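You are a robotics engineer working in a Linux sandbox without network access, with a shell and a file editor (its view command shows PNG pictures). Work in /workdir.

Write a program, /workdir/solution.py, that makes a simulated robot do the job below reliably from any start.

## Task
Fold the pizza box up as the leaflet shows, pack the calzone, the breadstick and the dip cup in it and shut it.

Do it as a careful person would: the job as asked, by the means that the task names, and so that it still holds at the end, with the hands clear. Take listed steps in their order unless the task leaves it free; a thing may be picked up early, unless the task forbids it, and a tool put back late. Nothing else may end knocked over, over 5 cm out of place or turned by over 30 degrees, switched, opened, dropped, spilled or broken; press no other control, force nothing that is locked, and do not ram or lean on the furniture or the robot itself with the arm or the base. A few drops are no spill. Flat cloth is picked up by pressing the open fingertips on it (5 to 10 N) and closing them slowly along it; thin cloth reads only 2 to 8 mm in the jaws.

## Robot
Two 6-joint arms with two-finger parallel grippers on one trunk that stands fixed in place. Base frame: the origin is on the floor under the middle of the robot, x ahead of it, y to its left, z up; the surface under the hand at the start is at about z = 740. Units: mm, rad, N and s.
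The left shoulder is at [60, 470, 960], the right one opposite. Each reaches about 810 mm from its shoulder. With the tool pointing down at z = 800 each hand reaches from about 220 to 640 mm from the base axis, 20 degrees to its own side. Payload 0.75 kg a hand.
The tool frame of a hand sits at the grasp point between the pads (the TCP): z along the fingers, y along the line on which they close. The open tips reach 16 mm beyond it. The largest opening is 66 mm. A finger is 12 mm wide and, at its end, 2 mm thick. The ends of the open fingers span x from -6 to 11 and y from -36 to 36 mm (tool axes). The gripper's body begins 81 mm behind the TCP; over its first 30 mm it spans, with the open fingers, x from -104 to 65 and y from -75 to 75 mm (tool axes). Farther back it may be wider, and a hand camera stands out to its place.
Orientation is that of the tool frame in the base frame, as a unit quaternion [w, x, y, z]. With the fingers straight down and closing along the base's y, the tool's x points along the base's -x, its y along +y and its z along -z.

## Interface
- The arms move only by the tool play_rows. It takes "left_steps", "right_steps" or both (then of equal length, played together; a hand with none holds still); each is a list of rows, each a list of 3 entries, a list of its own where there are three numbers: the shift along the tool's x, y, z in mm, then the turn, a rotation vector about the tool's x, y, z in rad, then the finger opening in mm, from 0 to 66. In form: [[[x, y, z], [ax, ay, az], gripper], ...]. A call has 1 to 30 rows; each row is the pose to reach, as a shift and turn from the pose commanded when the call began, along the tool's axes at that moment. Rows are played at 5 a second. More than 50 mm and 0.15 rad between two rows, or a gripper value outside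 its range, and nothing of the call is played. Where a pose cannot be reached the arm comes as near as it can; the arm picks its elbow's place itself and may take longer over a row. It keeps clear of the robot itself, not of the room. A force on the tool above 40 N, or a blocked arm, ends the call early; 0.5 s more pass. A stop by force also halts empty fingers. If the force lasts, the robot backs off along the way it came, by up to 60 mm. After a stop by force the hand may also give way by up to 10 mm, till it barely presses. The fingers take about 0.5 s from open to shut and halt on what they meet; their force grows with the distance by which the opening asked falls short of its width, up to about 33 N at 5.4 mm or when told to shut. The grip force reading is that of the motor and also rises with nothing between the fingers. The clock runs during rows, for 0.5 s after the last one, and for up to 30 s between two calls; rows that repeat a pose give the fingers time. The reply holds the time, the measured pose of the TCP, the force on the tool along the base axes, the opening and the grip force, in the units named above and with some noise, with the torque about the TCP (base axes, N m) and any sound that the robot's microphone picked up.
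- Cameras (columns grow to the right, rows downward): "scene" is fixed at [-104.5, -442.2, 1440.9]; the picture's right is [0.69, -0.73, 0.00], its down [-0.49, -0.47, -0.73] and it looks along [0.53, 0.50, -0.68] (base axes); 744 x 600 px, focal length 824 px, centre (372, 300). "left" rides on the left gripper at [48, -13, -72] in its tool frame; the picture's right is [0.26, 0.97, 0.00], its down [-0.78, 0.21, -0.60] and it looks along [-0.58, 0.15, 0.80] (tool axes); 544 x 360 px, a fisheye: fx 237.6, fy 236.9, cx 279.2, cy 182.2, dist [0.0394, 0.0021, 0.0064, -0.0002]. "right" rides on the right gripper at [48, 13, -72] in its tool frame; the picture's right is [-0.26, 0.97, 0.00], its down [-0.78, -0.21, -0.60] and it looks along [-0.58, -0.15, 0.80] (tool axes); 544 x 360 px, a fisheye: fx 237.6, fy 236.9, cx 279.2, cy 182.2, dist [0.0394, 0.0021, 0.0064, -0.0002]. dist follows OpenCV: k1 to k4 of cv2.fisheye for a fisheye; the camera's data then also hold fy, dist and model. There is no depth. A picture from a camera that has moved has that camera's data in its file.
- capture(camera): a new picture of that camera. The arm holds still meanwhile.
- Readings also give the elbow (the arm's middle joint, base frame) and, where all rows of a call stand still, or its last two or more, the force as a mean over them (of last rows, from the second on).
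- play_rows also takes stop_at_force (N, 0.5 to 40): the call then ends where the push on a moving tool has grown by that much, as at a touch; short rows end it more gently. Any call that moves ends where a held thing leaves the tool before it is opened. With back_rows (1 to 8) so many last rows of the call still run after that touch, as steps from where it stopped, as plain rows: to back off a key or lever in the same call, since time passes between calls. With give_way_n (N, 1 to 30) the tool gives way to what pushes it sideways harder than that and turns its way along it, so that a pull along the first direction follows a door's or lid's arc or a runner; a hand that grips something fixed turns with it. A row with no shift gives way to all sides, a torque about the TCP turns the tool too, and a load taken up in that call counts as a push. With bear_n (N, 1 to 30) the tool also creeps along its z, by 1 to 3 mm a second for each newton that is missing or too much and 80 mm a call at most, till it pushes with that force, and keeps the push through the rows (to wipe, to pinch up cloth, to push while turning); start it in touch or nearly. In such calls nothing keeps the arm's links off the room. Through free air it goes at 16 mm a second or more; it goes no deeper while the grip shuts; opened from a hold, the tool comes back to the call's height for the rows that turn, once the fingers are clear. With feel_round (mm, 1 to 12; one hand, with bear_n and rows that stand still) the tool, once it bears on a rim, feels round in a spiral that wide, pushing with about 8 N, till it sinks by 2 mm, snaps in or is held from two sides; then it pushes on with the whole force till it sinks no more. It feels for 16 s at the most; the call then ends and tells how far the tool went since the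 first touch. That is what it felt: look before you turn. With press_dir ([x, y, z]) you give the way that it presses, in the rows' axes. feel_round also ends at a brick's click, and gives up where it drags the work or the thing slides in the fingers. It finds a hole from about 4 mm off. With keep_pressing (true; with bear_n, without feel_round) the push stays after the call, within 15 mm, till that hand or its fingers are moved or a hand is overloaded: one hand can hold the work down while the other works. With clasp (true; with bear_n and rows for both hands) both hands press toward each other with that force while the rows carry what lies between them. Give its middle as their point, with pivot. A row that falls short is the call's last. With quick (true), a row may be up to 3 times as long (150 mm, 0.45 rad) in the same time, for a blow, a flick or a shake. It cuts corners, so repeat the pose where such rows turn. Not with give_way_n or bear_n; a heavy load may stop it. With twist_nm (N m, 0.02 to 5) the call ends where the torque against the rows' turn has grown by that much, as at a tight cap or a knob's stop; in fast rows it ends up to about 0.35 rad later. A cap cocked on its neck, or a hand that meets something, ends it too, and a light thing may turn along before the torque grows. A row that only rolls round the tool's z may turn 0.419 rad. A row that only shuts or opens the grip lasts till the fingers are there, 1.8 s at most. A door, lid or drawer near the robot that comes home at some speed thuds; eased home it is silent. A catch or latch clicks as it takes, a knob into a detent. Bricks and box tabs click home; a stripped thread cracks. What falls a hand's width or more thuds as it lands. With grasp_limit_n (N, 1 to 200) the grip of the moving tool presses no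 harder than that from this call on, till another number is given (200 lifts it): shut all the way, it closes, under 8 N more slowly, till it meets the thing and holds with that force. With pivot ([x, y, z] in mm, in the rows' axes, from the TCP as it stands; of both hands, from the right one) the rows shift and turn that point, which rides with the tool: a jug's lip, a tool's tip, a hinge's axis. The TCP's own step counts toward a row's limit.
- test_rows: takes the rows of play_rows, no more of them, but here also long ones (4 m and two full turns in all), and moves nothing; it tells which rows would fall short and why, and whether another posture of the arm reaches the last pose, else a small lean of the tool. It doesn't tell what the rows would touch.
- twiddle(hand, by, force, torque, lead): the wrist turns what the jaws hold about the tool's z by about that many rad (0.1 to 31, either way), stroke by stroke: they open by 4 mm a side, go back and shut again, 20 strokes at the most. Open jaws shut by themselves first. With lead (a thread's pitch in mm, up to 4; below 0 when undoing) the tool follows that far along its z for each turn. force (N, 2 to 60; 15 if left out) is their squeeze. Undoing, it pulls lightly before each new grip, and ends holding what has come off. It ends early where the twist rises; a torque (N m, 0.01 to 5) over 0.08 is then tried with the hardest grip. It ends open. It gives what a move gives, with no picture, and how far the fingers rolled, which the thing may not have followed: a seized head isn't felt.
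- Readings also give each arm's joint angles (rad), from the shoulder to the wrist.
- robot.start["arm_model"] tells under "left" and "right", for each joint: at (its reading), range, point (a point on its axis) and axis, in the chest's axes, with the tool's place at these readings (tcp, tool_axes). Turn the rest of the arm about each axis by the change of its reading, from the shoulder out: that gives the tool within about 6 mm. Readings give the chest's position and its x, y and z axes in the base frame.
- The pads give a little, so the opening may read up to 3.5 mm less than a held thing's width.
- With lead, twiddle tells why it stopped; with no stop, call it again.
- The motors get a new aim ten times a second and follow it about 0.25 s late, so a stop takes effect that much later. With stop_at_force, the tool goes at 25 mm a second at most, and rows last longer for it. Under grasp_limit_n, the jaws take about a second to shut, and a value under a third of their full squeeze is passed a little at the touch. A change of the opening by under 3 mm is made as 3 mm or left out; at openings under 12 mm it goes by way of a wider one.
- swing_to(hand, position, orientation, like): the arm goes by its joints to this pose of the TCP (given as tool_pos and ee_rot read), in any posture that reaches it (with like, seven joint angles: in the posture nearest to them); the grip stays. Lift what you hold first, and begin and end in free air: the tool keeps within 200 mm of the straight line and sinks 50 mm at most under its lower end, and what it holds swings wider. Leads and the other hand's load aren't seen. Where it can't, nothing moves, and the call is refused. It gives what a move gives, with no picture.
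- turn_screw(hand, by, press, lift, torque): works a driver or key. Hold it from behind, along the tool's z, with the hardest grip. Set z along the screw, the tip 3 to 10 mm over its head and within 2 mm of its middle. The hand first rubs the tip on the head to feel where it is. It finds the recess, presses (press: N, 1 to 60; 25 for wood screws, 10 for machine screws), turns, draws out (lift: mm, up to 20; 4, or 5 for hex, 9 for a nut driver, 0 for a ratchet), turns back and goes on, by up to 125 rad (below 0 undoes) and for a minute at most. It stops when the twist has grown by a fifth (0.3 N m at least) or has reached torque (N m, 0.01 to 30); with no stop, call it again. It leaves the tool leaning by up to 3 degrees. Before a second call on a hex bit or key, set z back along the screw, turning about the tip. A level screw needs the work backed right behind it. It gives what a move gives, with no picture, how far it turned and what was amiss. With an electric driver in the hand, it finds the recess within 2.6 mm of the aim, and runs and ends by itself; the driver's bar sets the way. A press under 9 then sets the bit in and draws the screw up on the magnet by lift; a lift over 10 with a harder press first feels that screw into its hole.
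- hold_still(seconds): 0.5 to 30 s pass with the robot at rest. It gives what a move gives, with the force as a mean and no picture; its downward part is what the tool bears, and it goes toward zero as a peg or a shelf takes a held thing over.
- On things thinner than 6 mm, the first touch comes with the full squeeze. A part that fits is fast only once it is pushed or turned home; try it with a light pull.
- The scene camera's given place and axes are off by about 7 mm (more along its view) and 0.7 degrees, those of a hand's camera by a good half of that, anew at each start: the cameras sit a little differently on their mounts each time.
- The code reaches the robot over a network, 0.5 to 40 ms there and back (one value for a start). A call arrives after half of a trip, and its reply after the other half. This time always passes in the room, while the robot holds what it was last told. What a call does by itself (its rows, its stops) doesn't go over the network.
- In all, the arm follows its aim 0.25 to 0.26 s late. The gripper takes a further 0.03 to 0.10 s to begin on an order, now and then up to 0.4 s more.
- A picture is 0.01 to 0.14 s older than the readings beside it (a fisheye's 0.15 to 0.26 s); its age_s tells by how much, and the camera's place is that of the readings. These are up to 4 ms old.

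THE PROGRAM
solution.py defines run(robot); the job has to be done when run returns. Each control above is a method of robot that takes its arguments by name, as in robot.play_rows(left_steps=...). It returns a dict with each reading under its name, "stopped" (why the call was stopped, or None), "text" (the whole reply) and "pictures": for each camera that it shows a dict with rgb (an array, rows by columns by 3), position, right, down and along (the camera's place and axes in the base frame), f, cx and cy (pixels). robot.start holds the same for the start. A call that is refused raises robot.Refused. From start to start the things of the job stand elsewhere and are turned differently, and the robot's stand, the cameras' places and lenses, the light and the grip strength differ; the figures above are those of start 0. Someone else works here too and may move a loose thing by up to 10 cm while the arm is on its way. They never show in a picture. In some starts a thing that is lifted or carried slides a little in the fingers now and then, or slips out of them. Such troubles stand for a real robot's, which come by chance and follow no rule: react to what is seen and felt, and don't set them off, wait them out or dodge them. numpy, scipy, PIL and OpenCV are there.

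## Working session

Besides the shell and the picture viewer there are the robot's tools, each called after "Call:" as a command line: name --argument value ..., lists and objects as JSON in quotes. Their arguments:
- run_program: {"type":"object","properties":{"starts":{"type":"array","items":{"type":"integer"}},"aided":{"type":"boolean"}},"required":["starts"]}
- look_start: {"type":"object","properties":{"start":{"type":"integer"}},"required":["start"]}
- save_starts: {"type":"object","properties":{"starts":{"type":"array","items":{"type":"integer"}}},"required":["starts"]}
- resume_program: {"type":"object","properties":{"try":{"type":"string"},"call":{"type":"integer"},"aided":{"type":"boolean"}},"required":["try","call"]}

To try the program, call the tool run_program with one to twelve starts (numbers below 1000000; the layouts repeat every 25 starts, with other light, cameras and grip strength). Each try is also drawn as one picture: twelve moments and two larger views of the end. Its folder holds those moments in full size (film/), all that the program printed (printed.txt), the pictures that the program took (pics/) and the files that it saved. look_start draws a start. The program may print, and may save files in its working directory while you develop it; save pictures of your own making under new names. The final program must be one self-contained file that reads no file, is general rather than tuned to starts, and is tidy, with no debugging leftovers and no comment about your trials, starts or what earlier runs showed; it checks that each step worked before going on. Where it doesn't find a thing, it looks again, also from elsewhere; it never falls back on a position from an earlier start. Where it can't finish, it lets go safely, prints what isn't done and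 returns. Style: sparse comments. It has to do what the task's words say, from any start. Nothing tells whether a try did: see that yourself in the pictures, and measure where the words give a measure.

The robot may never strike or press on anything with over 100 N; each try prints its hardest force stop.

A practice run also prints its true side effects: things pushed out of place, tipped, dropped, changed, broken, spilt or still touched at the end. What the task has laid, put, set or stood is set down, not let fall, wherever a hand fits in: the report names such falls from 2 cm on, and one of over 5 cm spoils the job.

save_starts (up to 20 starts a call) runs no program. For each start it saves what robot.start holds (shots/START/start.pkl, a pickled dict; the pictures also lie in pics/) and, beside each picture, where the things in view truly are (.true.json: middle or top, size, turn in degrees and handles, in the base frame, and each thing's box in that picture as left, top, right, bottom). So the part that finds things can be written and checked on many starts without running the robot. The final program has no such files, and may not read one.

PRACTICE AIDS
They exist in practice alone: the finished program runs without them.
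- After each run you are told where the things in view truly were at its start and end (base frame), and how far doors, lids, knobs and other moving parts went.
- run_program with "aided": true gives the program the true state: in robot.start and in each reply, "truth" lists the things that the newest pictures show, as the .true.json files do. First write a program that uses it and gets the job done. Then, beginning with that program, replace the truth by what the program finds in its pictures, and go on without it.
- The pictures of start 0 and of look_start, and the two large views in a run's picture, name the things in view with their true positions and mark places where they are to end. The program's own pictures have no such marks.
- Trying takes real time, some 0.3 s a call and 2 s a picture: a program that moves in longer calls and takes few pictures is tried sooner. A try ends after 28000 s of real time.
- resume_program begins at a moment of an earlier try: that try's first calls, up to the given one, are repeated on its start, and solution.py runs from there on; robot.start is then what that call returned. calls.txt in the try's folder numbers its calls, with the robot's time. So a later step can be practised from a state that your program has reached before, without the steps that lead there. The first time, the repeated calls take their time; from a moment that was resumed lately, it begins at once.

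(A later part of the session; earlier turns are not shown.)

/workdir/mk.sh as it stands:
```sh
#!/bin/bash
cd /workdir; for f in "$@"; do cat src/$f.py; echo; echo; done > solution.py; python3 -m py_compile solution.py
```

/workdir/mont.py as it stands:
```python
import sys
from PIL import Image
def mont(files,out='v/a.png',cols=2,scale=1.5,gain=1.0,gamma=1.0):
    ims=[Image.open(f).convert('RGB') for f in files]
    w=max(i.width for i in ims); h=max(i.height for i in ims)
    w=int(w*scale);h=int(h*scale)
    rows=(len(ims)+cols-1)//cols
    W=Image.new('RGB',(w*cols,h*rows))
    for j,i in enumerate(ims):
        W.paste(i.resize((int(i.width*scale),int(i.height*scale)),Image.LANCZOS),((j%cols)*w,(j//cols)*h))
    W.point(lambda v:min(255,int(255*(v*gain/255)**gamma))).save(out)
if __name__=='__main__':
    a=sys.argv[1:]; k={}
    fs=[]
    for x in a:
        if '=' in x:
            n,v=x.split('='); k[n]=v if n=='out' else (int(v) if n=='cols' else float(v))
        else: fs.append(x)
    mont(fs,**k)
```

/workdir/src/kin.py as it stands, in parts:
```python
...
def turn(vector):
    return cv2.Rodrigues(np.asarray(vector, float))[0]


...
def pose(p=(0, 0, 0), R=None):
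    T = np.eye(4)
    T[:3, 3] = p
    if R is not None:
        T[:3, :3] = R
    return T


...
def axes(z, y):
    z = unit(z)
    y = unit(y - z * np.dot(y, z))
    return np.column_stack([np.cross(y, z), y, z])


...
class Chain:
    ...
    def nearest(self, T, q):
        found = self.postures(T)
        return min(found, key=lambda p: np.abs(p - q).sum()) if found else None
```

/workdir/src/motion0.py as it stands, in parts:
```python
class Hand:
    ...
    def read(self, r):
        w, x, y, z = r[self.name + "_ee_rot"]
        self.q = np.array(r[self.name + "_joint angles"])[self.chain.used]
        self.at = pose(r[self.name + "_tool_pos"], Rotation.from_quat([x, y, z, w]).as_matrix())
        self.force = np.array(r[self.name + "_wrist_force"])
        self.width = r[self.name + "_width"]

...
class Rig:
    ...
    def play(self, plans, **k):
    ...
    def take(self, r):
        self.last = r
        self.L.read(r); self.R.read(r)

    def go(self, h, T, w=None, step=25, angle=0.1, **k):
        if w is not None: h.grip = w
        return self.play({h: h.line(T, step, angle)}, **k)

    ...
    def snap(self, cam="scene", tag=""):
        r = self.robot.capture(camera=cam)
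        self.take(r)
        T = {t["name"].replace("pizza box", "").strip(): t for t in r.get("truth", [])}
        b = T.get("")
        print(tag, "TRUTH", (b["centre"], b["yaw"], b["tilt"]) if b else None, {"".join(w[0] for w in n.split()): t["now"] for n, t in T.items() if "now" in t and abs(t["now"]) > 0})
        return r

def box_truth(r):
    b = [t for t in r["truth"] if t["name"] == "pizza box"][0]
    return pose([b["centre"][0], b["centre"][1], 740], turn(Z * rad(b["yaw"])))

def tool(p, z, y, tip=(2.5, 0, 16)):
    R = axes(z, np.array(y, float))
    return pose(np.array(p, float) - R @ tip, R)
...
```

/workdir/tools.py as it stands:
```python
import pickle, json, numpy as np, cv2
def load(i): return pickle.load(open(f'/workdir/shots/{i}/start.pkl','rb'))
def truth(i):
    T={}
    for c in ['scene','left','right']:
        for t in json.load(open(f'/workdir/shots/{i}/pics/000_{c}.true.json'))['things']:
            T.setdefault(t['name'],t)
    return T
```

Call:
run_program --starts '[0]' --aided true

```text
start 0: the program crashed; ended at 2 s after 2 calls; force stops 0; side effects: none; picture: runs/004_start0/film.png
truly, at the start (base frame, mm): pizza box middle [416.0, 110.0, 741.0], turned 11.0 degrees; calzone middle [398.0, -261.0, 761.0], turned -55.0 degrees; pizza box inside top [416.0, 111.0, 743.0], turned 11.0 degrees; breadstick middle [474.0, -222.0, 760.0], turned -68.0 degrees; dip cup middle [545.0, -185.0, 762.0], turned -52.0 degrees; pizza box left side middle [306.0, 88.0, 741.0], turned to 0.0 degrees (shut 90.0, open 0.0); pizza box left front ear middle [329.0, -27.0, 741.0], turned to -0.0 degrees (shut 90.0, open 0.0); pizza box front wall middle [439.0, -5.0, 741.0], turned to -0.0 degrees (shut 90.0,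 open 0.0); pizza box wall top middle [445.0, -34.0, 741.0], turned to -0.0 degrees (shut 90.0, open 0.0); serving board middle [474.0, -222.0, 745.0], turned -62.0 degrees; pizza box left back ear middle [284.0, 202.0, 741.0], turned to 0.0 degrees (shut 90.0, open 0.0); pizza box inner wall middle [450.0, -62.0, 741.0], turned to 0.0 degrees (shut 90.0, open 0.0); pizza box back wall middle [394.0, 225.0, 741.0], turned to -0.0 degrees (shut 90.0, open 0.0); pizza box right side middle [526.0, 132.0, 741.0], turned to 0.0 degrees (shut 90.0, open 0.0); pizza box right front ear middle [549.0, 16.0, 741.0], turned to -0.0 degrees (shut 90.0, open 0.0); pizza box right back ear middle [503.0, 246.0, 741.0], turned to 0.0 degrees (shut 90.0, open 0.0)
truly, at the end (base frame, mm): pizza box middle [416.0, 110.0, 741.0], turned 11.0 degrees; calzone middle [398.0, -261.0, 761.0], turned -55.0 degrees; pizza box inside top [416.0, 111.0, 743.0], turned 11.0 degrees; breadstick middle [474.0, -222.0, 760.0], turned -68.0 degrees; dip cup middle [545.0, -185.0, 762.0], turned -52.0 degrees; pizza box left side middle [306.0, 88.0, 741.0], turned to 0.0 degrees (shut 90.0, open 0.0); pizza box back wall middle [394.0, 225.0, 741.0], turned to -0.0 degrees (shut 90.0, open 0.0); pizza box left back ear middle [284.0, 202.0, 741.0], turned to 0.0 degrees (shut 90.0, open 0.0); pizza box front wall middle [439.0, -5.0, 741.0], turned to -0.0 degrees (shut 90.0, open 0.0); pizza box right side middle [526.0, 132.0, 741.0], turned to 0.0 degrees (shut 90.0, open 0.0); pizza box left front ear middle [329.0, -27.0, 741.0], turned to -0.0 degrees (shut 90.0, open 0.0); pizza box wall top middle [445.0, -34.0, 741.0], turned to -0.0 degrees (shut 90.0, open 0.0); pizza box right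 back ear middle [503.0, 246.0, 741.0], turned to 0.0 degrees (shut 90.0, open 0.0); pizza box inner wall middle [450.0, -62.0, 741.0], turned to 0.0 degrees (shut 90.0, open 0.0); pizza box right front ear middle [549.0, 16.0, 741.0], turned to -0.0 degrees (shut 90.0, open 0.0); pizza box lid middle [372.0, 335.0, 741.0], turned to 0.0 degrees (shut 90.0, open 0.0)
truly, parts that move: pizza box left side turns from 90 (shut) to 0 (open) degrees: 0 at the start, 0 to 0 on the way, 0 at the end; pizza box left front ear turns from 90 (shut) to 0 (open) degrees: -0 at the start, -0 to -0 on the way, -0 at the end; pizza box front wall turns from 90 (shut) to 0 (open) degrees: -0 at the start, -0 to -0 on the way, -0 at the end; pizza box wall top turns from 90 (shut) to 0 (open) degrees: -0 at the start, -0 to -0 on the way, -0 at the end; pizza box left back ear turns from 90 (shut) to 0 (open) degrees: 0 at the start, 0 to 0 on the way, 0 at the end; pizza box inner wall turns from 90 (shut) to 0 (open) degrees: 0 at the start, 0 to 0 on the way, 0 at the end; pizza box back wall turns from 90 (shut) to 0 (open) degrees: -0 at the start, -0 to -0 on the way, -0 at the end; pizza box right side turns from 90 (shut) to 0 (open) degrees: 0 at the start, 0 to 0 on the way, 0 at the end
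 left cmd [375.4 122.5 816. ] err [ 0.6 -3.   7.1] rot [-0.6 -0.5 -0.2] F [ 1.  -1.8  2.5] w 0.0
Traceback (most recent call last):
  File "solution.py", line 204, in run
    g.snap("left")
    ~~~~~~^^^^^^^^
  File "solution.py", line 183, in snap
    self.take(r)
    ~~~~~~~~~^^^
  File "solution.py", line 172, in take
    self.L.read(r); self.R.read(r)
    ~~~~~~~~~~~^^^
  File "solution.py", line 129, in read
    w, x, y, z = r[self.name + "_ee_rot"]
                 ~^^^^^^^^^^^^^^^^^^^^^^^
KeyError: 'left_ee_rot'
```

```bash
cd /workdir && python3 - <<'EOF'
s=open('src/motion0.py').read()
s=s.replace("""        r = self.robot.capture(camera=cam)
        self.take(r)
""","""        r = self.robot.capture(camera=cam)
""")
open('src/motion0.py','w').write(s)
EOF
./mk.sh kin motion0 e1
```

```text
(no output)
```

Call:
run_program --starts '[0]' --aided true

```text
start 0: the program ran to its end; ended at 30 s after 43 calls; force stops 1, the hardest at 40 N; side effects: none; picture: runs/005_start0/film.png
truly, at the start (base frame, mm): pizza box middle [416.0, 110.0, 741.0], turned 11.0 degrees; calzone middle [398.0, -261.0, 761.0], turned -55.0 degrees; pizza box inside top [416.0, 111.0, 743.0], turned 11.0 degrees; breadstick middle [474.0, -222.0, 760.0], turned -68.0 degrees; dip cup middle [545.0, -185.0, 762.0], turned -52.0 degrees; pizza box left side middle [306.0, 88.0, 741.0], turned to 0.0 degrees (shut 90.0, open 0.0); pizza box left front ear middle [329.0, -27.0, 741.0], turned to -0.0 degrees (shut 90.0, open 0.0); pizza box front wall middle [439.0, -5.0, 741.0], turned to -0.0 degrees (shut 90.0, open 0.0); pizza box wall top middle [445.0, -34.0, 741.0], turned to -0.0 degrees (shut 90.0, open 0.0); serving board middle [474.0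, -222.0, 745.0], turned -62.0 degrees; pizza box left back ear middle [284.0, 202.0, 741.0], turned to 0.0 degrees (shut 90.0, open 0.0); pizza box inner wall middle [450.0, -62.0, 741.0], turned to 0.0 degrees (shut 90.0, open 0.0); pizza box back wall middle [394.0, 225.0, 741.0], turned to -0.0 degrees (shut 90.0, open 0.0); pizza box right side middle [526.0, 132.0, 741.0], turned to 0.0 degrees (shut 90.0, open 0.0); pizza box right front ear middle [549.0, 16.0, 741.0], turned to -0.0 degrees (shut 90.0, open 0.0); pizza box right back ear middle [503.0, 246.0, 741.0], turned to 0.0 degrees (shut 90.0, open 0.0)
truly, at the end (base frame, mm): pizza box middle [419.0, 108.0, 742.0], turned 11.0 degrees; calzone middle [398.0, -261.0, 761.0], turned -55.0 degrees; pizza box inside top [419.0, 110.0, 743.0], turned 11.0 degrees; breadstick middle [474.0, -222.0, 760.0], turned -68.0 degrees; dip cup middle [545.0, -185.0, 762.0], turned -52.0 degrees; pizza box back wall middle [396.0, 223.0, 741.0], turned to -0.0 degrees (shut 90.0, open 0.0); pizza box right side middle [529.0, 130.0, 742.0], turned to 0.0 degrees (shut 90.0, open 0.0); pizza box left side middle [309.0, 86.0, 742.0], turned to 0.0 degrees (shut 90.0, open 0.0); pizza box right back ear middle [506.0, 244.0, 742.0], turned to 0.0 degrees (shut 90.0, open 0.0); pizza box left back ear middle [287.0, 201.0, 742.0], turned to 0.0 degrees (shut 90.0, open 0.0); pizza box front wall middle [442.0, -7.0, 742.0], turned to 0.0 degrees (shut 90.0, open 0.0); pizza box lid middle [375.0, 333.0, 741.0], turned to 0.0 degrees (shut 90.0, open 0.0); pizza box wall top middle [448.0, -35.0, 742.0], turned to 0.0 degrees (shut 90.0, open 0.0); pizza box right front ear middle [552.0, 15.0, 742.0], turned to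 0.0 degrees (shut 90.0, open 0.0); pizza box left front ear middle [332.0, -29.0, 742.0], turned to 0.0 degrees (shut 90.0, open 0.0); pizza box right lid wing middle [474.0, 356.0, 742.0], turned to 0.0 degrees (shut 90.0, open 0.0)
truly, parts that move: pizza box left side turns from 90 (shut) to 0 (open) degrees: 0 at the start, 0 to 0 on the way, 0 at the end; pizza box left front ear turns from 90 (shut) to 0 (open) degrees: -0 at the start, -0 to -0 on the way, 0 at the end; pizza box front wall turns from 90 (shut) to 0 (open) degrees: -0 at the start, -0 to -0 on the way, 0 at the end; pizza box wall top turns from 90 (shut) to 0 (open) degrees: -0 at the start, -0 to -0 on the way, 0 at the end; pizza box left back ear turns from 90 (shut) to 0 (open) degrees: 0 at the start, 0 to 0 on the way, 0 at the end; pizza box inner wall turns from 90 (shut) to 0 (open) degrees: 0 at the start, 0 to 0 on the way, 0 at the end; pizza box back wall turns from 90 (shut) to 0 (open) degrees: -0 at the start, -0 to -0 on the way, -0 at the end; pizza box right side turns from 90 (shut) to 0 (open) degrees: 0 at the start, 0 to 0 on the way, 0 at the end
 err [ 0.4 -3.5 17.2] rot [-0.8 -0.5 -0.1] F [ 2.8 -3.2 -5.7] w 0.0
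 TRUTH ([420.0, 108.0, 742.0], 11.0, 0) {}
10 left cmd [375.4 122.5 746. ] err [ 5.1 -8.4 32.4] rot [-2.1 -1.8 -0.1] F [0.6 0.7 2.9] w 0.0
-35 left cmd [380.3 123.4 746. ] err [ 2.8 -6.2 30.5] rot [-1.8 -1.7  0. ] F [-7.5  7.8  1.5] w 0.0
-30 left cmd [385.2 124.4 746. ] err [ 2.7 -6.  30.3] rot [-1.8 -1.7  0. ] F [-6.6  6.3  2.2] w 0.0
-25 left cmd [390.1 125.3 746. ] err [ 2.7 -6.4 30.1] rot [-1.8 -1.7 -0.1] F [-7.9  7.6  2.4] w 0.0
-20 left cmd [395.  126.3 746. ] err [ 2.1 -7.5 30. ] rot [-1.7 -1.7 -0.1] F [-7.   6.4  2.5] w 0.0
-10 left cmd [404.8 128.2 746. ] err [ 2.5 -6.5 30.5] rot [-1.7 -1.7  0. ] F [-6.4  7.3  2.5] w 0.0
0 left cmd [414.6 130.1 746. ] err [ 2.6 -6.4 29.9] rot [-1.7 -1.7  0. ] F [-7.   6.9  2.1] w 0.0
 TRUTH ([420.0, 108.0, 742.0], 11.0, 0) {}
25 left cmd [413.7 135.  746. ] err [ 3.7 -8.5 28.4] rot [-1.7 -1.5 -0.1] F [ 3.4 -4.2  0.1] w 0.0
30 left cmd [412.7 139.9 746. ] err [ 2.9 -7.  22.8] rot [-1.3 -1.  -0.1] F [ 6.8 -6.2 -1.8] w 0.0
35 left cmd [411.8 144.8 746. ] err [ 1.7 -5.8 18.9] rot [-1.  -0.7 -0.2] F [ 8.7 -8.5 -5.4] w 0.0
40 left cmd [410.8 149.7 746. ] err [ 1.4 -5.6 18.6] rot [-1.  -0.7 -0.2] F [ 9.1 -7.8 -5.1] w 0.0
50 left cmd [408.9 159.6 746. ] err [ 2.3 -5.6 18.8] rot [-1.  -0.8 -0.1] F [ 8.  -8.  -5.1] w 0.0
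 TRUTH ([420.0, 108.0, 742.0], 11.0, 0) {}
50 left cmd [408.9 159.6 796. ] err [-1.  -2.9 15.6] rot [-0.9 -0.4 -0.1] F [ 1.1 -1.2 -6.1] w 0.0
STOPPED stopped in row 3 (left hand): the force on the tool changed by as much as was asked; the commanded pose now lies on the row's line, as far along as the tool got
stop left cmd [408.9 159.6 726. ] err [ 5.2 -7.9 33. ] rot [-1.8 -1.7  0. ] F [-0.7  1.5 -0.4] w 0.0
t: 29.5
left_tool_pos: [414.1, 151.7, 759.0]
left_ee_rot: [0.013, -0.096, 0.995, -0.017]
left_wrist_force: [-0.7, 1.5, -0.4]
left_torque: [-0.11, -0.16, -0.07]
left_width: 0.0
left_gripper_force: 0.0
left_joint angles: [0.73, 0.696, 0.0, 1.574, 0.007, 0.827, 0.916]
left_elbow: [237.0, 310.9, 1152.1]
right_tool_pos: [422.2, -284.1, 1000.2]
right_ee_rot: [-0.005, -0.002, 1.0, -0.005]
right_wrist_force: [0.1, 0.0, 0.0]
right_torque: [0.05, -0.01, 0.02]
right_width: 65.9
right_gripper_force: 0.0
right_joint angles: [0.476, 0.183, 0.0, 1.536, -0.003, 1.438, 0.471]
right_elbow: [160.9, -418.0, 1244.
up20 left cmd [408.9 159.6 726. ] err [ 2.6 -5.9 44. ] rot [-1.3 -1.  -0.1] F [ 5.6 -5.1 -6.3] w 0.0
 TRUTH ([419.0, 108.0, 742.0], 11.0, 0) {}
```

```bash
cd /workdir && cat $(ls -d runs/* | tail -1)/printed.txt | cut -c1-200
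```

```text
 left cmd [375.4 122.5 816. ] err [ 0.6 -3.   7.1] rot [-0.6 -0.5 -0.2] F [ 1.  -1.8  2.5] w 0.0
 TRUTH ([416.0, 110.0, 741.0], 11.0, 0) {}
30 left cmd [375.4 122.5 786. ] err [ 1.1 -3.5  6.6] rot [-0.7 -0.6 -0.1] F [ 1.7 -1.5  3.8] w 0.0
20 left cmd [375.4 122.5 776. ] err [ 0.7 -3.1  6.4] rot [-0.7 -0.6 -0.1] F [-0.4  0.1  4. ] w 0.0
15 left cmd [375.4 122.5 771. ] err [ 1.  -3.4  6.4] rot [-0.7 -0.6 -0.1] F [ 0.8 -0.3  2.9] w 0.0
10 left cmd [375.4 122.5 766. ] err [ 1.2 -3.4  6.6] rot [-0.7 -0.6 -0.1] F [ 0.5 -0.9  3.6] w 0.0
 TRUTH ([416.0, 110.0, 741.0], 11.0, 0) {}
6 left cmd [375.4 122.5 762. ] err [ 1.  -3.4  6.6] rot [-0.7 -0.6 -0.1] F [ 1.  -1.2  2.8] w 0.0
3 left cmd [375.4 122.5 759. ] err [ 1.1 -3.3  6.8] rot [-0.7 -0.6 -0.1] F [ 0.4 -0.1  3.9] w 0.0
0 left cmd [375.4 122.5 756. ] err [ 1.  -3.1  6.8] rot [-0.7 -0.6 -0.1] F [ 0.6 -0.9  3.2] w 0.0
 TRUTH ([416.0, 110.0, 741.0], 11.0, 0) {}
-3 left cmd [375.4 122.5 753. ] err [ 0.4 -2.6  6. ] rot [-0.6 -0.5 -0.1] F [-0.9  1.5  2.8] w 0.0
-6 left cmd [375.4 122.5 750. ] err [ 0.8 -3.   8.6] rot [-0.7 -0.6 -0.1] F [-2.1  2.7 10.1] w 0.0
-9 left cmd [375.4 122.5 747. ] err [ 0.9 -3.  11.6] rot [-0.9 -0.7 -0.1] F [-4.8  6.  13.9] w 0.0
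-12 left cmd [375.4 122.5 744. ] err [ 1.2 -3.3 14.3] rot [-0.9 -0.7 -0.1] F [-7.1  7.5 19.9] w 0.0
 TRUTH ([417.0, 109.0, 741.0], 11.0, 0) {}
-15 left cmd [375.4 122.5 741. ] err [ 1.5 -3.7 17.3] rot [-1.  -0.8 -0.1] F [-9.9 11.1 24.1] w 0.0
-20 left cmd [375.4 122.5 736. ] err [ 3.  -5.2 22.5] rot [-1.2 -1.  -0.1] F [-11.9  13.3  29.7] w 0.0
STOPPED stopped in row 1 (left hand): the force on the tool passed its limit at 40 N (the readings are from after the stop); the commanded pose is now the measured one
-25 left cmd [375.4 122.5 731. ] err [ 3.8 -7.  28.1] rot [-1.6 -1.3 -0.1] F [-4.1  3.3  0.7] w 0.0
 TRUTH ([420.0, 108.0, 742.0], 11.0, 0) {}
-10 left cmd [375.4 122.5 746. ] err [ 1.4 -4.5 17.9] rot [-0.9 -0.7 -0.1] F [ 3.7 -5.2 -6.9] w 0.0
0 left cmd [375.4 122.5 756. ] err [ 1.2 -4.4 17.8] rot [-0.7 -0.6 -0.1] F [ 4.1 -4.6 -5.7] w 0.0
 TRUTH ([420.0, 108.0, 742.0], 11.0, 0) {}
10 left cmd [375.4 122.5 766. ] err [ 0.4 -3.5 17.2] rot [-0.8 -0.5 -0.1] F [ 2.8 -3.2 -5.7] w 0.0
 TRUTH ([420.0, 108.0, 742.0], 11.0, 0) {}
10 left cmd [375.4 122.5 746. ] err [ 5.1 -8.4 32.4] rot [-2.1 -1.8 -0.1] F [0.6 0.7 2.9] w 0.0
-35 left cmd [380.3 123.4 746. ] err [ 2.8 -6.2 30.5] rot [-1.8 -1.7  0. ] F [-7.5  7.8  1.5] w 0.0
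-30 left cmd [385.2 124.4 746. ] err [ 2.7 -6.  30.3] rot [-1.8 -1.7  0. ] F [-6.6  6.3  2.2] w 0.0
-25 left cmd [390.1 125.3 746. ] err [ 2.7 -6.4 30.1] rot [-1.8 -1.7 -0.1] F [-7.9  7.6  2.4] w 0.0
-20 left cmd [395.  126.3 746. ] err [ 2.1 -7.5 30. ] rot [-1.7 -1.7 -0.1] F [-7.   6.4  2.5] w 0.0
-10 left cmd [404.8 128.2 746. ] err [ 2.5 -6.5 30.5] rot [-1.7 -1.7  0. ] F [-6.4  7.3  2.5] w 0.0
0 left cmd [414.6 130.1 746. ] err [ 2.6 -6.4 29.9] rot [-1.7 -1.7  0. ] F [-7.   6.9  2.1] w 0.0
 TRUTH ([420.0, 108.0, 742.0], 11.0, 0) {}
25 left cmd [413.7 135.  746. ] err [ 3.7 -8.5 28.4] rot [-1.7 -1.5 -0.1] F [ 3.4 -4.2  0.1] w 0.0
30 left cmd [412.7 139.9 746. ] err [ 2.9 -7.  22.8] rot [-1.3 -1.  -0.1] F [ 6.8 -6.2 -1.8] w 0.0
35 left cmd [411.8 144.8 746. ] err [ 1.7 -5.8 18.9] rot [-1.  -0.7 -0.2] F [ 8.7 -8.5 -5.4] w 0.0
40 left cmd [410.8 149.7 746. ] err [ 1.4 -5.6 18.6] rot [-1.  -0.7 -0.2] F [ 9.1 -7.8 -5.1] w 0.0
50 left cmd [408.9 159.6 746. ] err [ 2.3 -5.6 18.8] rot [-1.  -0.8 -0.1] F [ 8.  -8.  -5.1] w 0.0
 TRUTH ([420.0, 108.0, 742.0], 11.0, 0) {}
50 left cmd [408.9 159.6 796. ] err [-1.  -2.9 15.6] rot [-0.9 -0.4 -0.1] F [ 1.1 -1.2 -6.1] w 0.0
STOPPED stopped in row 3 (left hand): the force on the tool changed by as much as was asked; the commanded pose now lies on the row's line, as far along as the tool got
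stop left cmd [408.9 159.6 726. ] err [ 5.2 -7.9 33. ] rot [-1.8 -1.7  0. ] F [-0.7  1.5 -0.4] w 0.0
t: 29.5
left_tool_pos: [414.1, 151.7, 759.0]
left_ee_rot: [0.013, -0.096, 0.995, -0.017]
left_wrist_force: [-0.7, 1.5, -0.4]
left_torque: [-0.11, -0.16, -0.07]
left_width: 0.0
left_gripper_force: 0.0
left_joint angles: [0.73, 0.696, 0.0, 1.574, 0.007, 0.827, 0.916]
left_elbow: [237.0, 310.9, 1152.1]
right_tool_pos: [422.2, -284.1, 1000.2]
right_ee_rot: [-0.005, -0.002, 1.0, -0.005]
right_wrist_force: [0.1, 0.0, 0.0]
right_torque: [0.05, -0.01, 0.02]
right_width: 65.9
right_gripper_force: 0.0
right_joint angles: [0.476, 0.183, 0.0, 1.536, -0.003, 1.438, 0.471]
right_elbow: [160.9, -418.0, 1244.
up20 left cmd [408.9 159.6 726. ] err [ 2.6 -5.9 44. ] rot [-1.3 -1.  -0.1] F [ 5.6 -5.1 -6.3] w 0.0
 TRUTH ([419.0, 108.0, 742.0], 11.0, 0) {}
```

```bash
cd /workdir && cat > src/e2.py <<'EOF'
import pickle
def run(robot):
    g = Rig(robot); L, R = g.L, g.R
    B = box_truth(robot.start)
    rng = np.random.default_rng(int(B[0,3]))
    log = []
    for h, other, c in ((L, R, np.array([380, 170, 850])), (R, L, np.array([370, -20, 870]))):
        if h is R:
            g.go(L, pose([330, 330, 1000], L.cmd[:3,:3] ), 66) if False else None
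        T = pose(h.at[:3,3], axes(-Z, Y))
        q = Rotation.from_matrix(T[:3,:3]).as_quat()
        r = robot.swing_to(hand=h.name, position=T[:3,3].tolist(), orientation=[q[3],q[0],q[1],q[2]]); g.take(r); h.cmd = T
        if h is L:
            g.go(R, pose([330, -330, 1000], axes(-Z, Y)), 66)
        q = h.chain.nearest(h.cmd, h.q)
        n = 0
        while n < 14:
            yaw = rng.uniform(-1.3, 0.6) if h is L else rng.uniform(0, 2.0)
            tilt = rng.normal(0, 0.3, 3) * [1, 1, 0] + (0 if h is L else np.array([0.4, -0.2, 0]))
            T = pose(c + rng.uniform(-1, 1, 3) * [60, 90, 30], turn(tilt) @ turn(Z * yaw) @ axes(-Z, Y))
            q1 = h.chain.nearest(T, q)
            if q1 is None or q1[4] < 0.3 or np.abs(q1 - q).max() > 2: continue
            N = int(np.abs(q1 - q).max() / 0.05) + 2
            path = [h.chain.tool(q + (q1 - q) * (i + 1) / N) for i in range(N)]
            r = g.play({h: path}); prev = q; q = q1; n += 1
            robot.hold_still(seconds=0.5)
            p = robot.capture(camera=h.name)
            log.append(dict(h=h.name, qc=q, prev=prev, q=h.q, F=h.force, pic=p['pictures'][h.name], at=h.at, B=B, w=h.width))
            for k in range(3):
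                q1 = q + rng.normal(0, [0.03, 0.02, 0.03, 0.05, 0.05, 0.05]) * rng.choice([0.3, 1])
                g.play({h: [h.chain.tool(q + (q1 - q) * (i + 1) / 3) for i in range(3)]}); prev = q; q = q1
                log.append(dict(h=h.name, qc=q, prev=prev, q=h.q, F=h.force, at=h.at))
        if h is L:
            q1 = h.chain.nearest(pose([330, 380, 1000], axes(-Z, Y)), q)
            N = int(np.abs(q1 - q).max() / 0.05) + 2
            g.play({h: [h.chain.tool(q + (q1 - q) * (i + 1) / N) for i in range(N)]})
    pickle.dump(log, open('log.pkl', 'wb'))
EOF
./mk.sh kin motion0 e2
```

```text
(no output)
```

Call:
run_program --starts '[0,17,18]' --aided true

```text
start 0: the program ran to its end; ended at 277 s after 177 calls; force stops 0; side effects: none; picture: runs/006_start0/film.png
truly, at the start (base frame, mm): pizza box middle [416.0, 110.0, 741.0], turned 11.0 degrees; calzone middle [398.0, -261.0, 761.0], turned -55.0 degrees; pizza box inside top [416.0, 111.0, 743.0], turned 11.0 degrees; breadstick middle [474.0, -222.0, 760.0], turned -68.0 degrees; dip cup middle [545.0, -185.0, 762.0], turned -52.0 degrees; pizza box left side middle [306.0, 88.0, 741.0], turned to 0.0 degrees (shut 90.0, open 0.0); pizza box left front ear middle [329.0, -27.0, 741.0], turned to -0.0 degrees (shut 90.0, open 0.0); pizza box front wall middle [439.0, -5.0, 741.0], turned to -0.0 degrees (shut 90.0, open 0.0); pizza box wall top middle [445.0, -34.0, 741.0], turned to -0.0 degrees (shut 90.0, open 0.0); serving board middle [474.0, -222.0, 745.0], turned -62.0 degrees; pizza box left back ear middle [284.0, 202.0, 741.0], turned to 0.0 degrees (shut 90.0, open 0.0); pizza box inner wall middle [450.0, -62.0, 741.0], turned to 0.0 degrees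 (shut 90.0, open 0.0); pizza box back wall middle [394.0, 225.0, 741.0], turned to -0.0 degrees (shut 90.0, open 0.0); pizza box right side middle [526.0, 132.0, 741.0], turned to 0.0 degrees (shut 90.0, open 0.0); pizza box right front ear middle [549.0, 16.0, 741.0], turned to -0.0 degrees (shut 90.0, open 0.0); pizza box right back ear middle [503.0, 246.0, 741.0], turned to 0.0 degrees (shut 90.0, open 0.0)
truly, at the end (base frame, mm): pizza box middle [416.0, 110.0, 741.0], turned 11.0 degrees; calzone middle [398.0, -261.0, 761.0], turned -55.0 degrees; pizza box inside top [416.0, 111.0, 743.0], turned 11.0 degrees; breadstick middle [474.0, -222.0, 760.0], turned -68.0 degrees; dip cup middle [545.0, -185.0, 762.0], turned -52.0 degrees; pizza box inner wall middle [450.0, -62.0, 741.0], turned to 0.0 degrees (shut 90.0, open 0.0); pizza box wall top middle [445.0, -34.0, 741.0], turned to -0.0 degrees (shut 90.0, open 0.0); pizza box left front ear middle [329.0, -27.0, 741.0], turned to -0.0 degrees (shut 90.0, open 0.0); pizza box front wall middle [439.0, -5.0, 741.0], turned to -0.0 degrees (shut 90.0, open 0.0); pizza box left side middle [306.0, 88.0, 741.0], turned to 0.0 degrees (shut 90.0, open 0.0); serving board middle [474.0, -222.0, 745.0], turned -62.0 degrees; pizza box right front ear middle [549.0, 16.0, 741.0], turned to -0.0 degrees (shut 90.0, open 0.0); pizza box lid flap middle [351.0, 440.0, 741.0], turned to 0.0 degrees (shut 90.0, open 0.0); pizza box lid middle [372.0, 335.0, 741.0], turned to 0.0 degrees (shut 90.0, open 0.0); pizza box left lid wing middle [271.0, 318.0, 741.0], turned to 0.0 degrees (shut 90.0, open 0.0); pizza box right side middle [526.0, 132.0, 741.0], turned to 0.0 degrees (shut 90.0, open 0.0)
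truly, parts that move: pizza box left side turns from 90 (shut) to 0 (open) degrees: 0 at the start, 0 to 0 on the way, 0 at the end; pizza box left front ear turns from 90 (shut) to 0 (open) degrees: -0 at the start, -0 to -0 on the way, -0 at the end; pizza box front wall turns from 90 (shut) to 0 (open) degrees: -0 at the start, -0 to -0 on the way, -0 at the end; pizza box wall top turns from 90 (shut) to 0 (open) degrees: -0 at the start, -0 to -0 on the way, -0 at the end; pizza box left back ear turns from 90 (shut) to 0 (open) degrees: 0 at the start, 0 to 0 on the way, 0 at the end; pizza box inner wall turns from 90 (shut) to 0 (open) degrees: 0 at the start, 0 to 0 on the way, 0 at the end; pizza box back wall turns from 90 (shut) to 0 (open) degrees: -0 at the start, -0 to -0 on the way, -0 at the end; pizza box right side turns from 90 (shut) to 0 (open) degrees: 0 at the start, 0 to 0 on the way, 0 at the end

start 17: the program ran to its end; ended at 244 s after 173 calls; force stops 0; side effects: none; picture: runs/006_start17/film.png
truly, at the start (base frame, mm): pizza box middle [393.0, 79.0, 741.0], turned 10.0 degrees; calzone middle [401.0, -242.0, 761.0], turned -85.0 degrees; pizza box inside top [393.0, 81.0, 743.0], turned 10.0 degrees; breadstick middle [486.0, -245.0, 760.0], turned -98.0 degrees; dip cup middle [566.0, -248.0, 762.0], turned -82.0 degrees; pizza box left side middle [283.0, 60.0, 741.0], turned to 0.0 degrees (shut 90.0, open 0.0); pizza box front wall middle [413.0, -37.0, 741.0], turned to -0.0 degrees (shut 90.0, open 0.0); pizza box left front ear middle [303.0, -56.0, 741.0], turned to -0.0 degrees (shut 90.0, open 0.0); serving board middle [486.0, -245.0, 745.0], turned -92.0 degrees; pizza box wall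 top middle [418.0, -65.0, 741.0], turned to -0.0 degrees (shut 90.0, open 0.0); pizza box back wall middle [373.0, 195.0, 741.0], turned to -0.0 degrees (shut 90.0, open 0.0); pizza box left back ear middle [263.0, 175.0, 741.0], turned to 0.0 degrees (shut 90.0, open 0.0); pizza box inner wall middle [423.0, -93.0, 741.0], turned to 0.0 degrees (shut 90.0, open 0.0); pizza box right side middle [504.0, 98.0, 741.0], turned to 0.0 degrees (shut 90.0, open 0.0); pizza box right front ear middle [523.0, -18.0, 741.0], turned to -0.0 degrees (shut 90.0, open 0.0); pizza box right back ear middle [484.0, 213.0, 741.0], turned to 0.0 degrees (shut 90.0, open 0.0)
truly, at the end (base frame, mm): pizza box middle [393.0, 79.0, 741.0], turned 10.0 degrees; calzone middle [401.0, -242.0, 761.0], turned -85.0 degrees; pizza box inside top [393.0, 81.0, 743.0], turned 10.0 degrees; breadstick middle [486.0, -245.0, 760.0], turned -98.0 degrees; dip cup middle [566.0, -248.0, 762.0], turned -82.0 degrees; pizza box right side middle [504.0, 98.0, 741.0], turned to 0.0 degrees (shut 90.0, open 0.0); pizza box front wall middle [413.0, -37.0, 741.0], turned to -0.0 degrees (shut 90.0, open 0.0); pizza box wall top middle [418.0, -65.0, 741.0], turned to -0.0 degrees (shut 90.0, open 0.0); pizza box left side middle [283.0, 60.0, 741.0], turned to 0.0 degrees (shut 90.0, open 0.0); pizza box right front ear middle [523.0, -18.0, 741.0], turned to -0.0 degrees (shut 90.0, open 0.0); pizza box back wall middle [373.0, 195.0, 741.0], turned to -0.0 degrees (shut 90.0, open 0.0); pizza box inner wall middle [423.0, -93.0, 741.0], turned to 0.0 degrees (shut 90.0, open 0.0); pizza box left front ear middle [303.0, -56.0, 741.0], turned to -0.0 degrees (shut 90.0, open 0.0); pizza box right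 back ear middle [484.0, 213.0, 741.0], turned to 0.0 degrees (shut 90.0, open 0.0); pizza box left back ear middle [263.0, 175.0, 741.0], turned to 0.0 degrees (shut 90.0, open 0.0); pizza box lid flap middle [336.0, 411.0, 741.0], turned to 0.0 degrees (shut 90.0, open 0.0)
truly, parts that move: pizza box left side turns from 90 (shut) to 0 (open) degrees: 0 at the start, 0 to 0 on the way, 0 at the end; pizza box front wall turns from 90 (shut) to 0 (open) degrees: -0 at the start, -0 to -0 on the way, -0 at the end; pizza box left front ear turns from 90 (shut) to 0 (open) degrees: -0 at the start, -0 to -0 on the way, -0 at the end; pizza box wall top turns from 90 (shut) to 0 (open) degrees: -0 at the start, -0 to -0 on the way, -0 at the end; pizza box back wall turns from 90 (shut) to 0 (open) degrees: -0 at the start, -0 to -0 on the way, -0 at the end; pizza box left back ear turns from 90 (shut) to 0 (open) degrees: 0 at the start, 0 to 0 on the way, 0 at the end; pizza box inner wall turns from 90 (shut) to 0 (open) degrees: 0 at the start, 0 to 0 on the way, 0 at the end; pizza box right side turns from 90 (shut) to 0 (open) degrees: 0 at the start, 0 to 0 on the way, 0 at the end

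start 18: the program ran to its end; ended at 269 s after 178 calls; force stops 0; side effects: none; picture: runs/006_start18/film.png
truly, at the start (base frame, mm): pizza box middle [390.0, 94.0, 741.0], turned -2.0 degrees; calzone middle [569.0, -267.0, 761.0], turned 95.0 degrees; pizza box inside top [390.0, 96.0, 743.0], turned -2.0 degrees; breadstick middle [485.0, -264.0, 760.0], turned 82.0 degrees; dip cup middle [405.0, -262.0, 762.0], turned 98.0 degrees; serving board middle [485.0, -264.0, 745.0], turned 88.0 degrees; pizza box left side middle [278.0, 97.0, 741.0], turned to 0.0 degrees (shut 90.0, open 0.0); pizza box left front ear middle [275.0, -20.0, 741.0], turned to -0.0 degrees (shut 90.0, open 0.0); pizza box left back ear middle [282.0, 214.0, 741.0], turned to 0.0 degrees (shut 90.0, open 0.0); pizza box front wall middle [387.0, -23.0, 741.0], turned to -0.0 degrees (shut 90.0, open 0.0); pizza box back wall middle [394.0, 211.0, 741.0], turned to -0.0 degrees (shut 90.0, open 0.0); pizza box inner wall middle [385.0, -80.0, 741.0], turned to 0.0 degrees (shut 90.0, open 0.0); pizza box wall top middle [386.0, -52.0, 741.0], turned to -0.0 degrees (shut 90.0, open 0.0); pizza box right side middle [503.0, 91.0, 741.0], turned to 0.0 degrees (shut 90.0, open 0.0); pizza box left lid wing middle [295.0, 330.0, 741.0], turned to 0.0 degrees (shut 90.0, open 0.0); pizza box right front ear middle [499.0, -27.0, 741.0], turned to -0.0 degrees (shut 90.0, open 0.0)
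truly, at the end (base frame, mm): pizza box middle [390.0, 94.0, 741.0], turned -2.0 degrees; calzone middle [569.0, -267.0, 761.0], turned 95.0 degrees; pizza box inside top [390.0, 96.0, 743.0], turned -2.0 degrees; breadstick middle [485.0, -264.0, 760.0], turned 82.0 degrees; dip cup middle [405.0, -262.0, 762.0], turned 98.0 degrees; pizza box front wall middle [387.0, -23.0, 741.0], turned to -0.0 degrees (shut 90.0, open 0.0); pizza box right side middle [503.0, 91.0, 741.0], turned to 0.0 degrees (shut 90.0, open 0.0); pizza box right front ear middle [499.0, -27.0, 741.0], turned to -0.0 degrees (shut 90.0, open 0.0); pizza box wall top middle [386.0, -52.0, 741.0], turned to -0.0 degrees (shut 90.0, open 0.0); pizza box inner wall middle [385.0, -80.0, 741.0], turned to 0.0 degrees (shut 90.0, open 0.0); pizza box left side middle [278.0, 97.0, 741.0], turned to 0.0 degrees (shut 90.0, open 0.0); pizza box left front ear middle [275.0, -20.0, 741.0], turned to -0.0 degrees (shut 90.0, open 0.0); pizza box back wall middle [394.0, 211.0, 741.0], turned to -0.0 degrees (shut 90.0, open 0.0); pizza box right back ear middle [506.0, 207.0, 741.0], turned to 0.0 degrees (shut 90.0, open 0.0); pizza box left back ear middle [282.0, 214.0, 741.0], turned to 0.0 degrees (shut 90.0, open 0.0); pizza box left lid wing middle [295.0, 330.0, 741.0], turned to 0.0 degrees (shut 90.0, open 0.0)
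truly, parts that move: pizza box left side turns from 90 (shut) to 0 (open) degrees: 0 at the start, 0 to 0 on the way, 0 at the end; pizza box left front ear turns from 90 (shut) to 0 (open) degrees: -0 at the start, -0 to -0 on the way, -0 at the end; pizza box left back ear turns from 90 (shut) to 0 (open) degrees: 0 at the start, 0 to 0 on the way, 0 at the end; pizza box front wall turns from 90 (shut) to 0 (open) degrees: -0 at the start, -0 to -0 on the way, -0 at the end; pizza box back wall turns from 90 (shut) to 0 (open) degrees: -0 at the start, -0 to -0 on the way, -0 at the end; pizza box inner wall turns from 90 (shut) to 0 (open) degrees: 0 at the start, 0 to 0 on the way, 0 at the end; pizza box wall top turns from 90 (shut) to 0 (open) degrees: -0 at the start, -0 to -0 on the way, -0 at the end; pizza box right side turns from 90 (shut) to 0 (open) degrees: 0 at the start, 0 to 0 on the way, 0 at the end
```

```bash
cd /workdir
cat > t1.py <<'EOF'
exec(open('src/kin.py').read())
import pickle,glob
from tools import *
np.set_printoptions(suppress=True,precision=4,linewidth=200)
import matplotlib
EOF
python3 t1.py; cat > t1.py <<'EOF'
exec(open('src/kin.py').read())
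import pickle,glob
from tools import *
np.set_printoptions(suppress=True,precision=2,linewidth=200)
for f in sorted(glob.glob('runs/006*/log.pkl')):
    log=pickle.load(open(f,'rb'))
    for h in ['left','right']:
        E=[e for e in log if e['h']==h]
        err=np.array([e['q']-e['qc'] for e in E]); d=np.array([e['qc']-e['prev'] for e in E])
        print(f,h)
        for j in range(6):
            big=np.abs(d[:,j])>0.03
            p=err[big&(d[:,j]>0),j]*1000; n=err[big&(d[:,j]<0),j]*1000
            print('  j',j,'pos %.1f (%.1f)  neg %.1f (%.1f)'%(p.mean(),p.std(),n.mean(),n.std()))
log=pickle.load(open('runs/006_start0/log.pkl','rb'))
for e in log[:24]: print((1000*(e['qc']-e['prev'])).round(),(1000*(e['q']-e['qc'])).round(1))
EOF
python3 t1.py
```

```text
runs/006_start0/log.pkl left
  j 0 pos -2.2 (1.5)  neg 2.3 (2.3)
  j 1 pos 3.7 (1.4)  neg 30.2 (3.9)
  j 2 pos -2.2 (2.1)  neg 15.5 (2.7)
  j 3 pos -5.6 (3.5)  neg 4.8 (4.2)
  j 4 pos -5.2 (3.0)  neg 4.3 (2.4)
  j 5 pos -3.8 (4.5)  neg 4.3 (5.0)
runs/006_start0/log.pkl right
  j 0 pos -0.2 (1.3)  neg 2.2 (2.0)
  j 1 pos 5.6 (2.4)  neg 32.8 (2.5)
  j 2 pos 0.1 (2.0)  neg 14.4 (5.0)
  j 3 pos -4.0 (5.5)  neg 4.1 (3.9)
  j 4 pos -3.8 (2.1)  neg 5.3 (3.4)
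  j 5 pos -2.5 (3.8)  neg 3.9 (4.2)
runs/006_start17/log.pkl left
  j 0 pos -1.6 (2.0)  neg 1.8 (1.2)
  j 1 pos 4.4 (2.3)  neg 29.8 (3.3)
  j 2 pos 3.0 (3.1)  neg 13.9 (4.6)
  j 3 pos -4.1 (3.8)  neg 3.8 (3.2)
  j 4 pos -3.9 (3.9)  neg 2.8 (3.9)
  j 5 pos -4.7 (2.4)  neg 4.3 (4.5)
runs/006_start17/log.pkl right
  j 0 pos -2.1 (2.3)  neg 1.2 (1.6)
  j 1 pos 6.1 (3.0)  neg 38.0 (4.8)
  j 2 pos -1.3 (3.4)  neg 13.3 (5.2)
  j 3 pos -5.1 (5.3)  neg 6.2 (3.8)
  j 4 pos -3.6 (5.5)  neg 5.2 (2.9)
  j 5 pos -2.6 (5.0)  neg 2.4 (3.8)
runs/006_start18/log.pkl left
  j 0 pos -2.7 (2.5)  neg 0.5 (1.8)
  j 1 pos 6.2 (2.1)  neg 29.1 (3.6)
  j 2 pos -3.3 (3.0)  neg 15.5 (2.5)
  j 3 pos -5.2 (3.0)  neg 3.4 (5.4)
  j 4 pos -4.5 (2.9)  neg 5.5 (3.4)
  j 5 pos -5.5 (6.2)  neg 4.0 (3.2)
runs/006_start18/log.pkl right
  j 0 pos -1.8 (2.0)  neg 1.2 (1.0)
  j 1 pos 6.3 (2.0)  neg 34.3 (1.3)
  j 2 pos 0.0 (1.9)  neg 17.1 (4.3)
  j 3 pos -5.0 (3.3)  neg 3.7 (4.9)
  j 4 pos -3.4 (3.3)  neg 5.6 (3.0)
  j 5 pos -6.4 (5.0)  neg 1.4 (3.0)
[ -352.  -345.  1042.   377.  -825. -1923.] [ 0.8 28.3 -4.2 -2.6  8.8 -0.5]
[ -8.   3. -29. -31.   1.  57.] [ 1.9 20.9 13.8  2.9  0.3 -5. ]
[ 10.   7.  25.   6.  21. -25.] [-2.1 14.3 -0.1 -2.9 -3.   3.4]
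[-14.  27.   5. -23.   4.  20.] [ 0.8 -0.1  1.7  1.2  0.3 -4.3]
[ -32.  269. -447.   23.   82.  340.] [ 4.9  5.4 13.7 -7.6 -1.3 -1.8]
[ -1.  -9.   2.  -1.  12. -16.] [ 2.4 15.1  9.4 -3.4  0.6  4.7]
[ 18.  11.  -1.  44. -17. -98.] [-1.7  4.   8.8 -7.8  1.1  7.3]
[ -2. -17.  -4.  24.  13. -25.] [ 0.2 21.2 13.2 -3.8 -3.4 -0.2]
[  60. -421.  771. 1380. -428.   94.] [ -3.1  23.8  -3.4 -12.    0.3   8.5]
[-3.  3.  2.  6. 13. -0.] [ 0.3 17.1  0.4  1.   1.  -3.3]
[ 8.  4. -7. 16.  7. 19.] [-0.5 13.6  7.1 -1.3 -8.   5.8]
[  5.   7.  52.   8.  36. -11.] [ -1.1   6.8  -4.4 -12.8  -9.1  16.4]
[ -199.   495.  -967. -1640.   872.   743.] [-0.7  3.7 15.   2.4 -5.1 -5.3]
[  6.   1.   2.  16. -19.   5.] [-1.5  6.8  9.6 -6.6  9.2 -0.2]
[ 13.  -5. -27.  -2. -22.  74.] [-4.2 12.1 12.1 -1.9  5.  -6.3]
[ 30. -38. -21.  76. -82.  85.] [-4.6 35.9 11.6 -4.3  5.8 -7.3]
[ 225.  -62.   46. -437.  -87. 1090.] [-3.1 32.6  2.   6.3  2.7 -1.7]
[ 7.  6.  0. -1. 30. -6.] [-3.3 24.6  5.7  3.8  1.4 -0.4]
[  1.   7. -12.  12. -13.  -9.] [-2.1 17.5 10.6 -3.9  4.2  1.8]
[ 0.  4. 15.  7. 11. -8.] [-2.1 13.6 -3.   1.4  0.7  2.4]
[   74.   105.  -100.   306.    46. -1735.] [-0.7  1.4 19.4 -5.3 -5.2  5.7]
[ -8.   4. -19.   9.  14.   6.] [ 4.9  6.3 13.4 -6.4 -3.2 -1.6]
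[-6.  8.  1. -0.  3. -8.] [ 1.9  5.1 12.1 -2.1 -1.5  4.6]
[28. 22. -4. -1. 53. 34.] [-0.8  3.9 11.6 -3.4 -5.1 -1. ]Traceback (most recent call last):
  File "/workdir/t1.py", line 5, in <module>
    import matplotlib
ModuleNotFoundError: No module named 'matplotlib'
```

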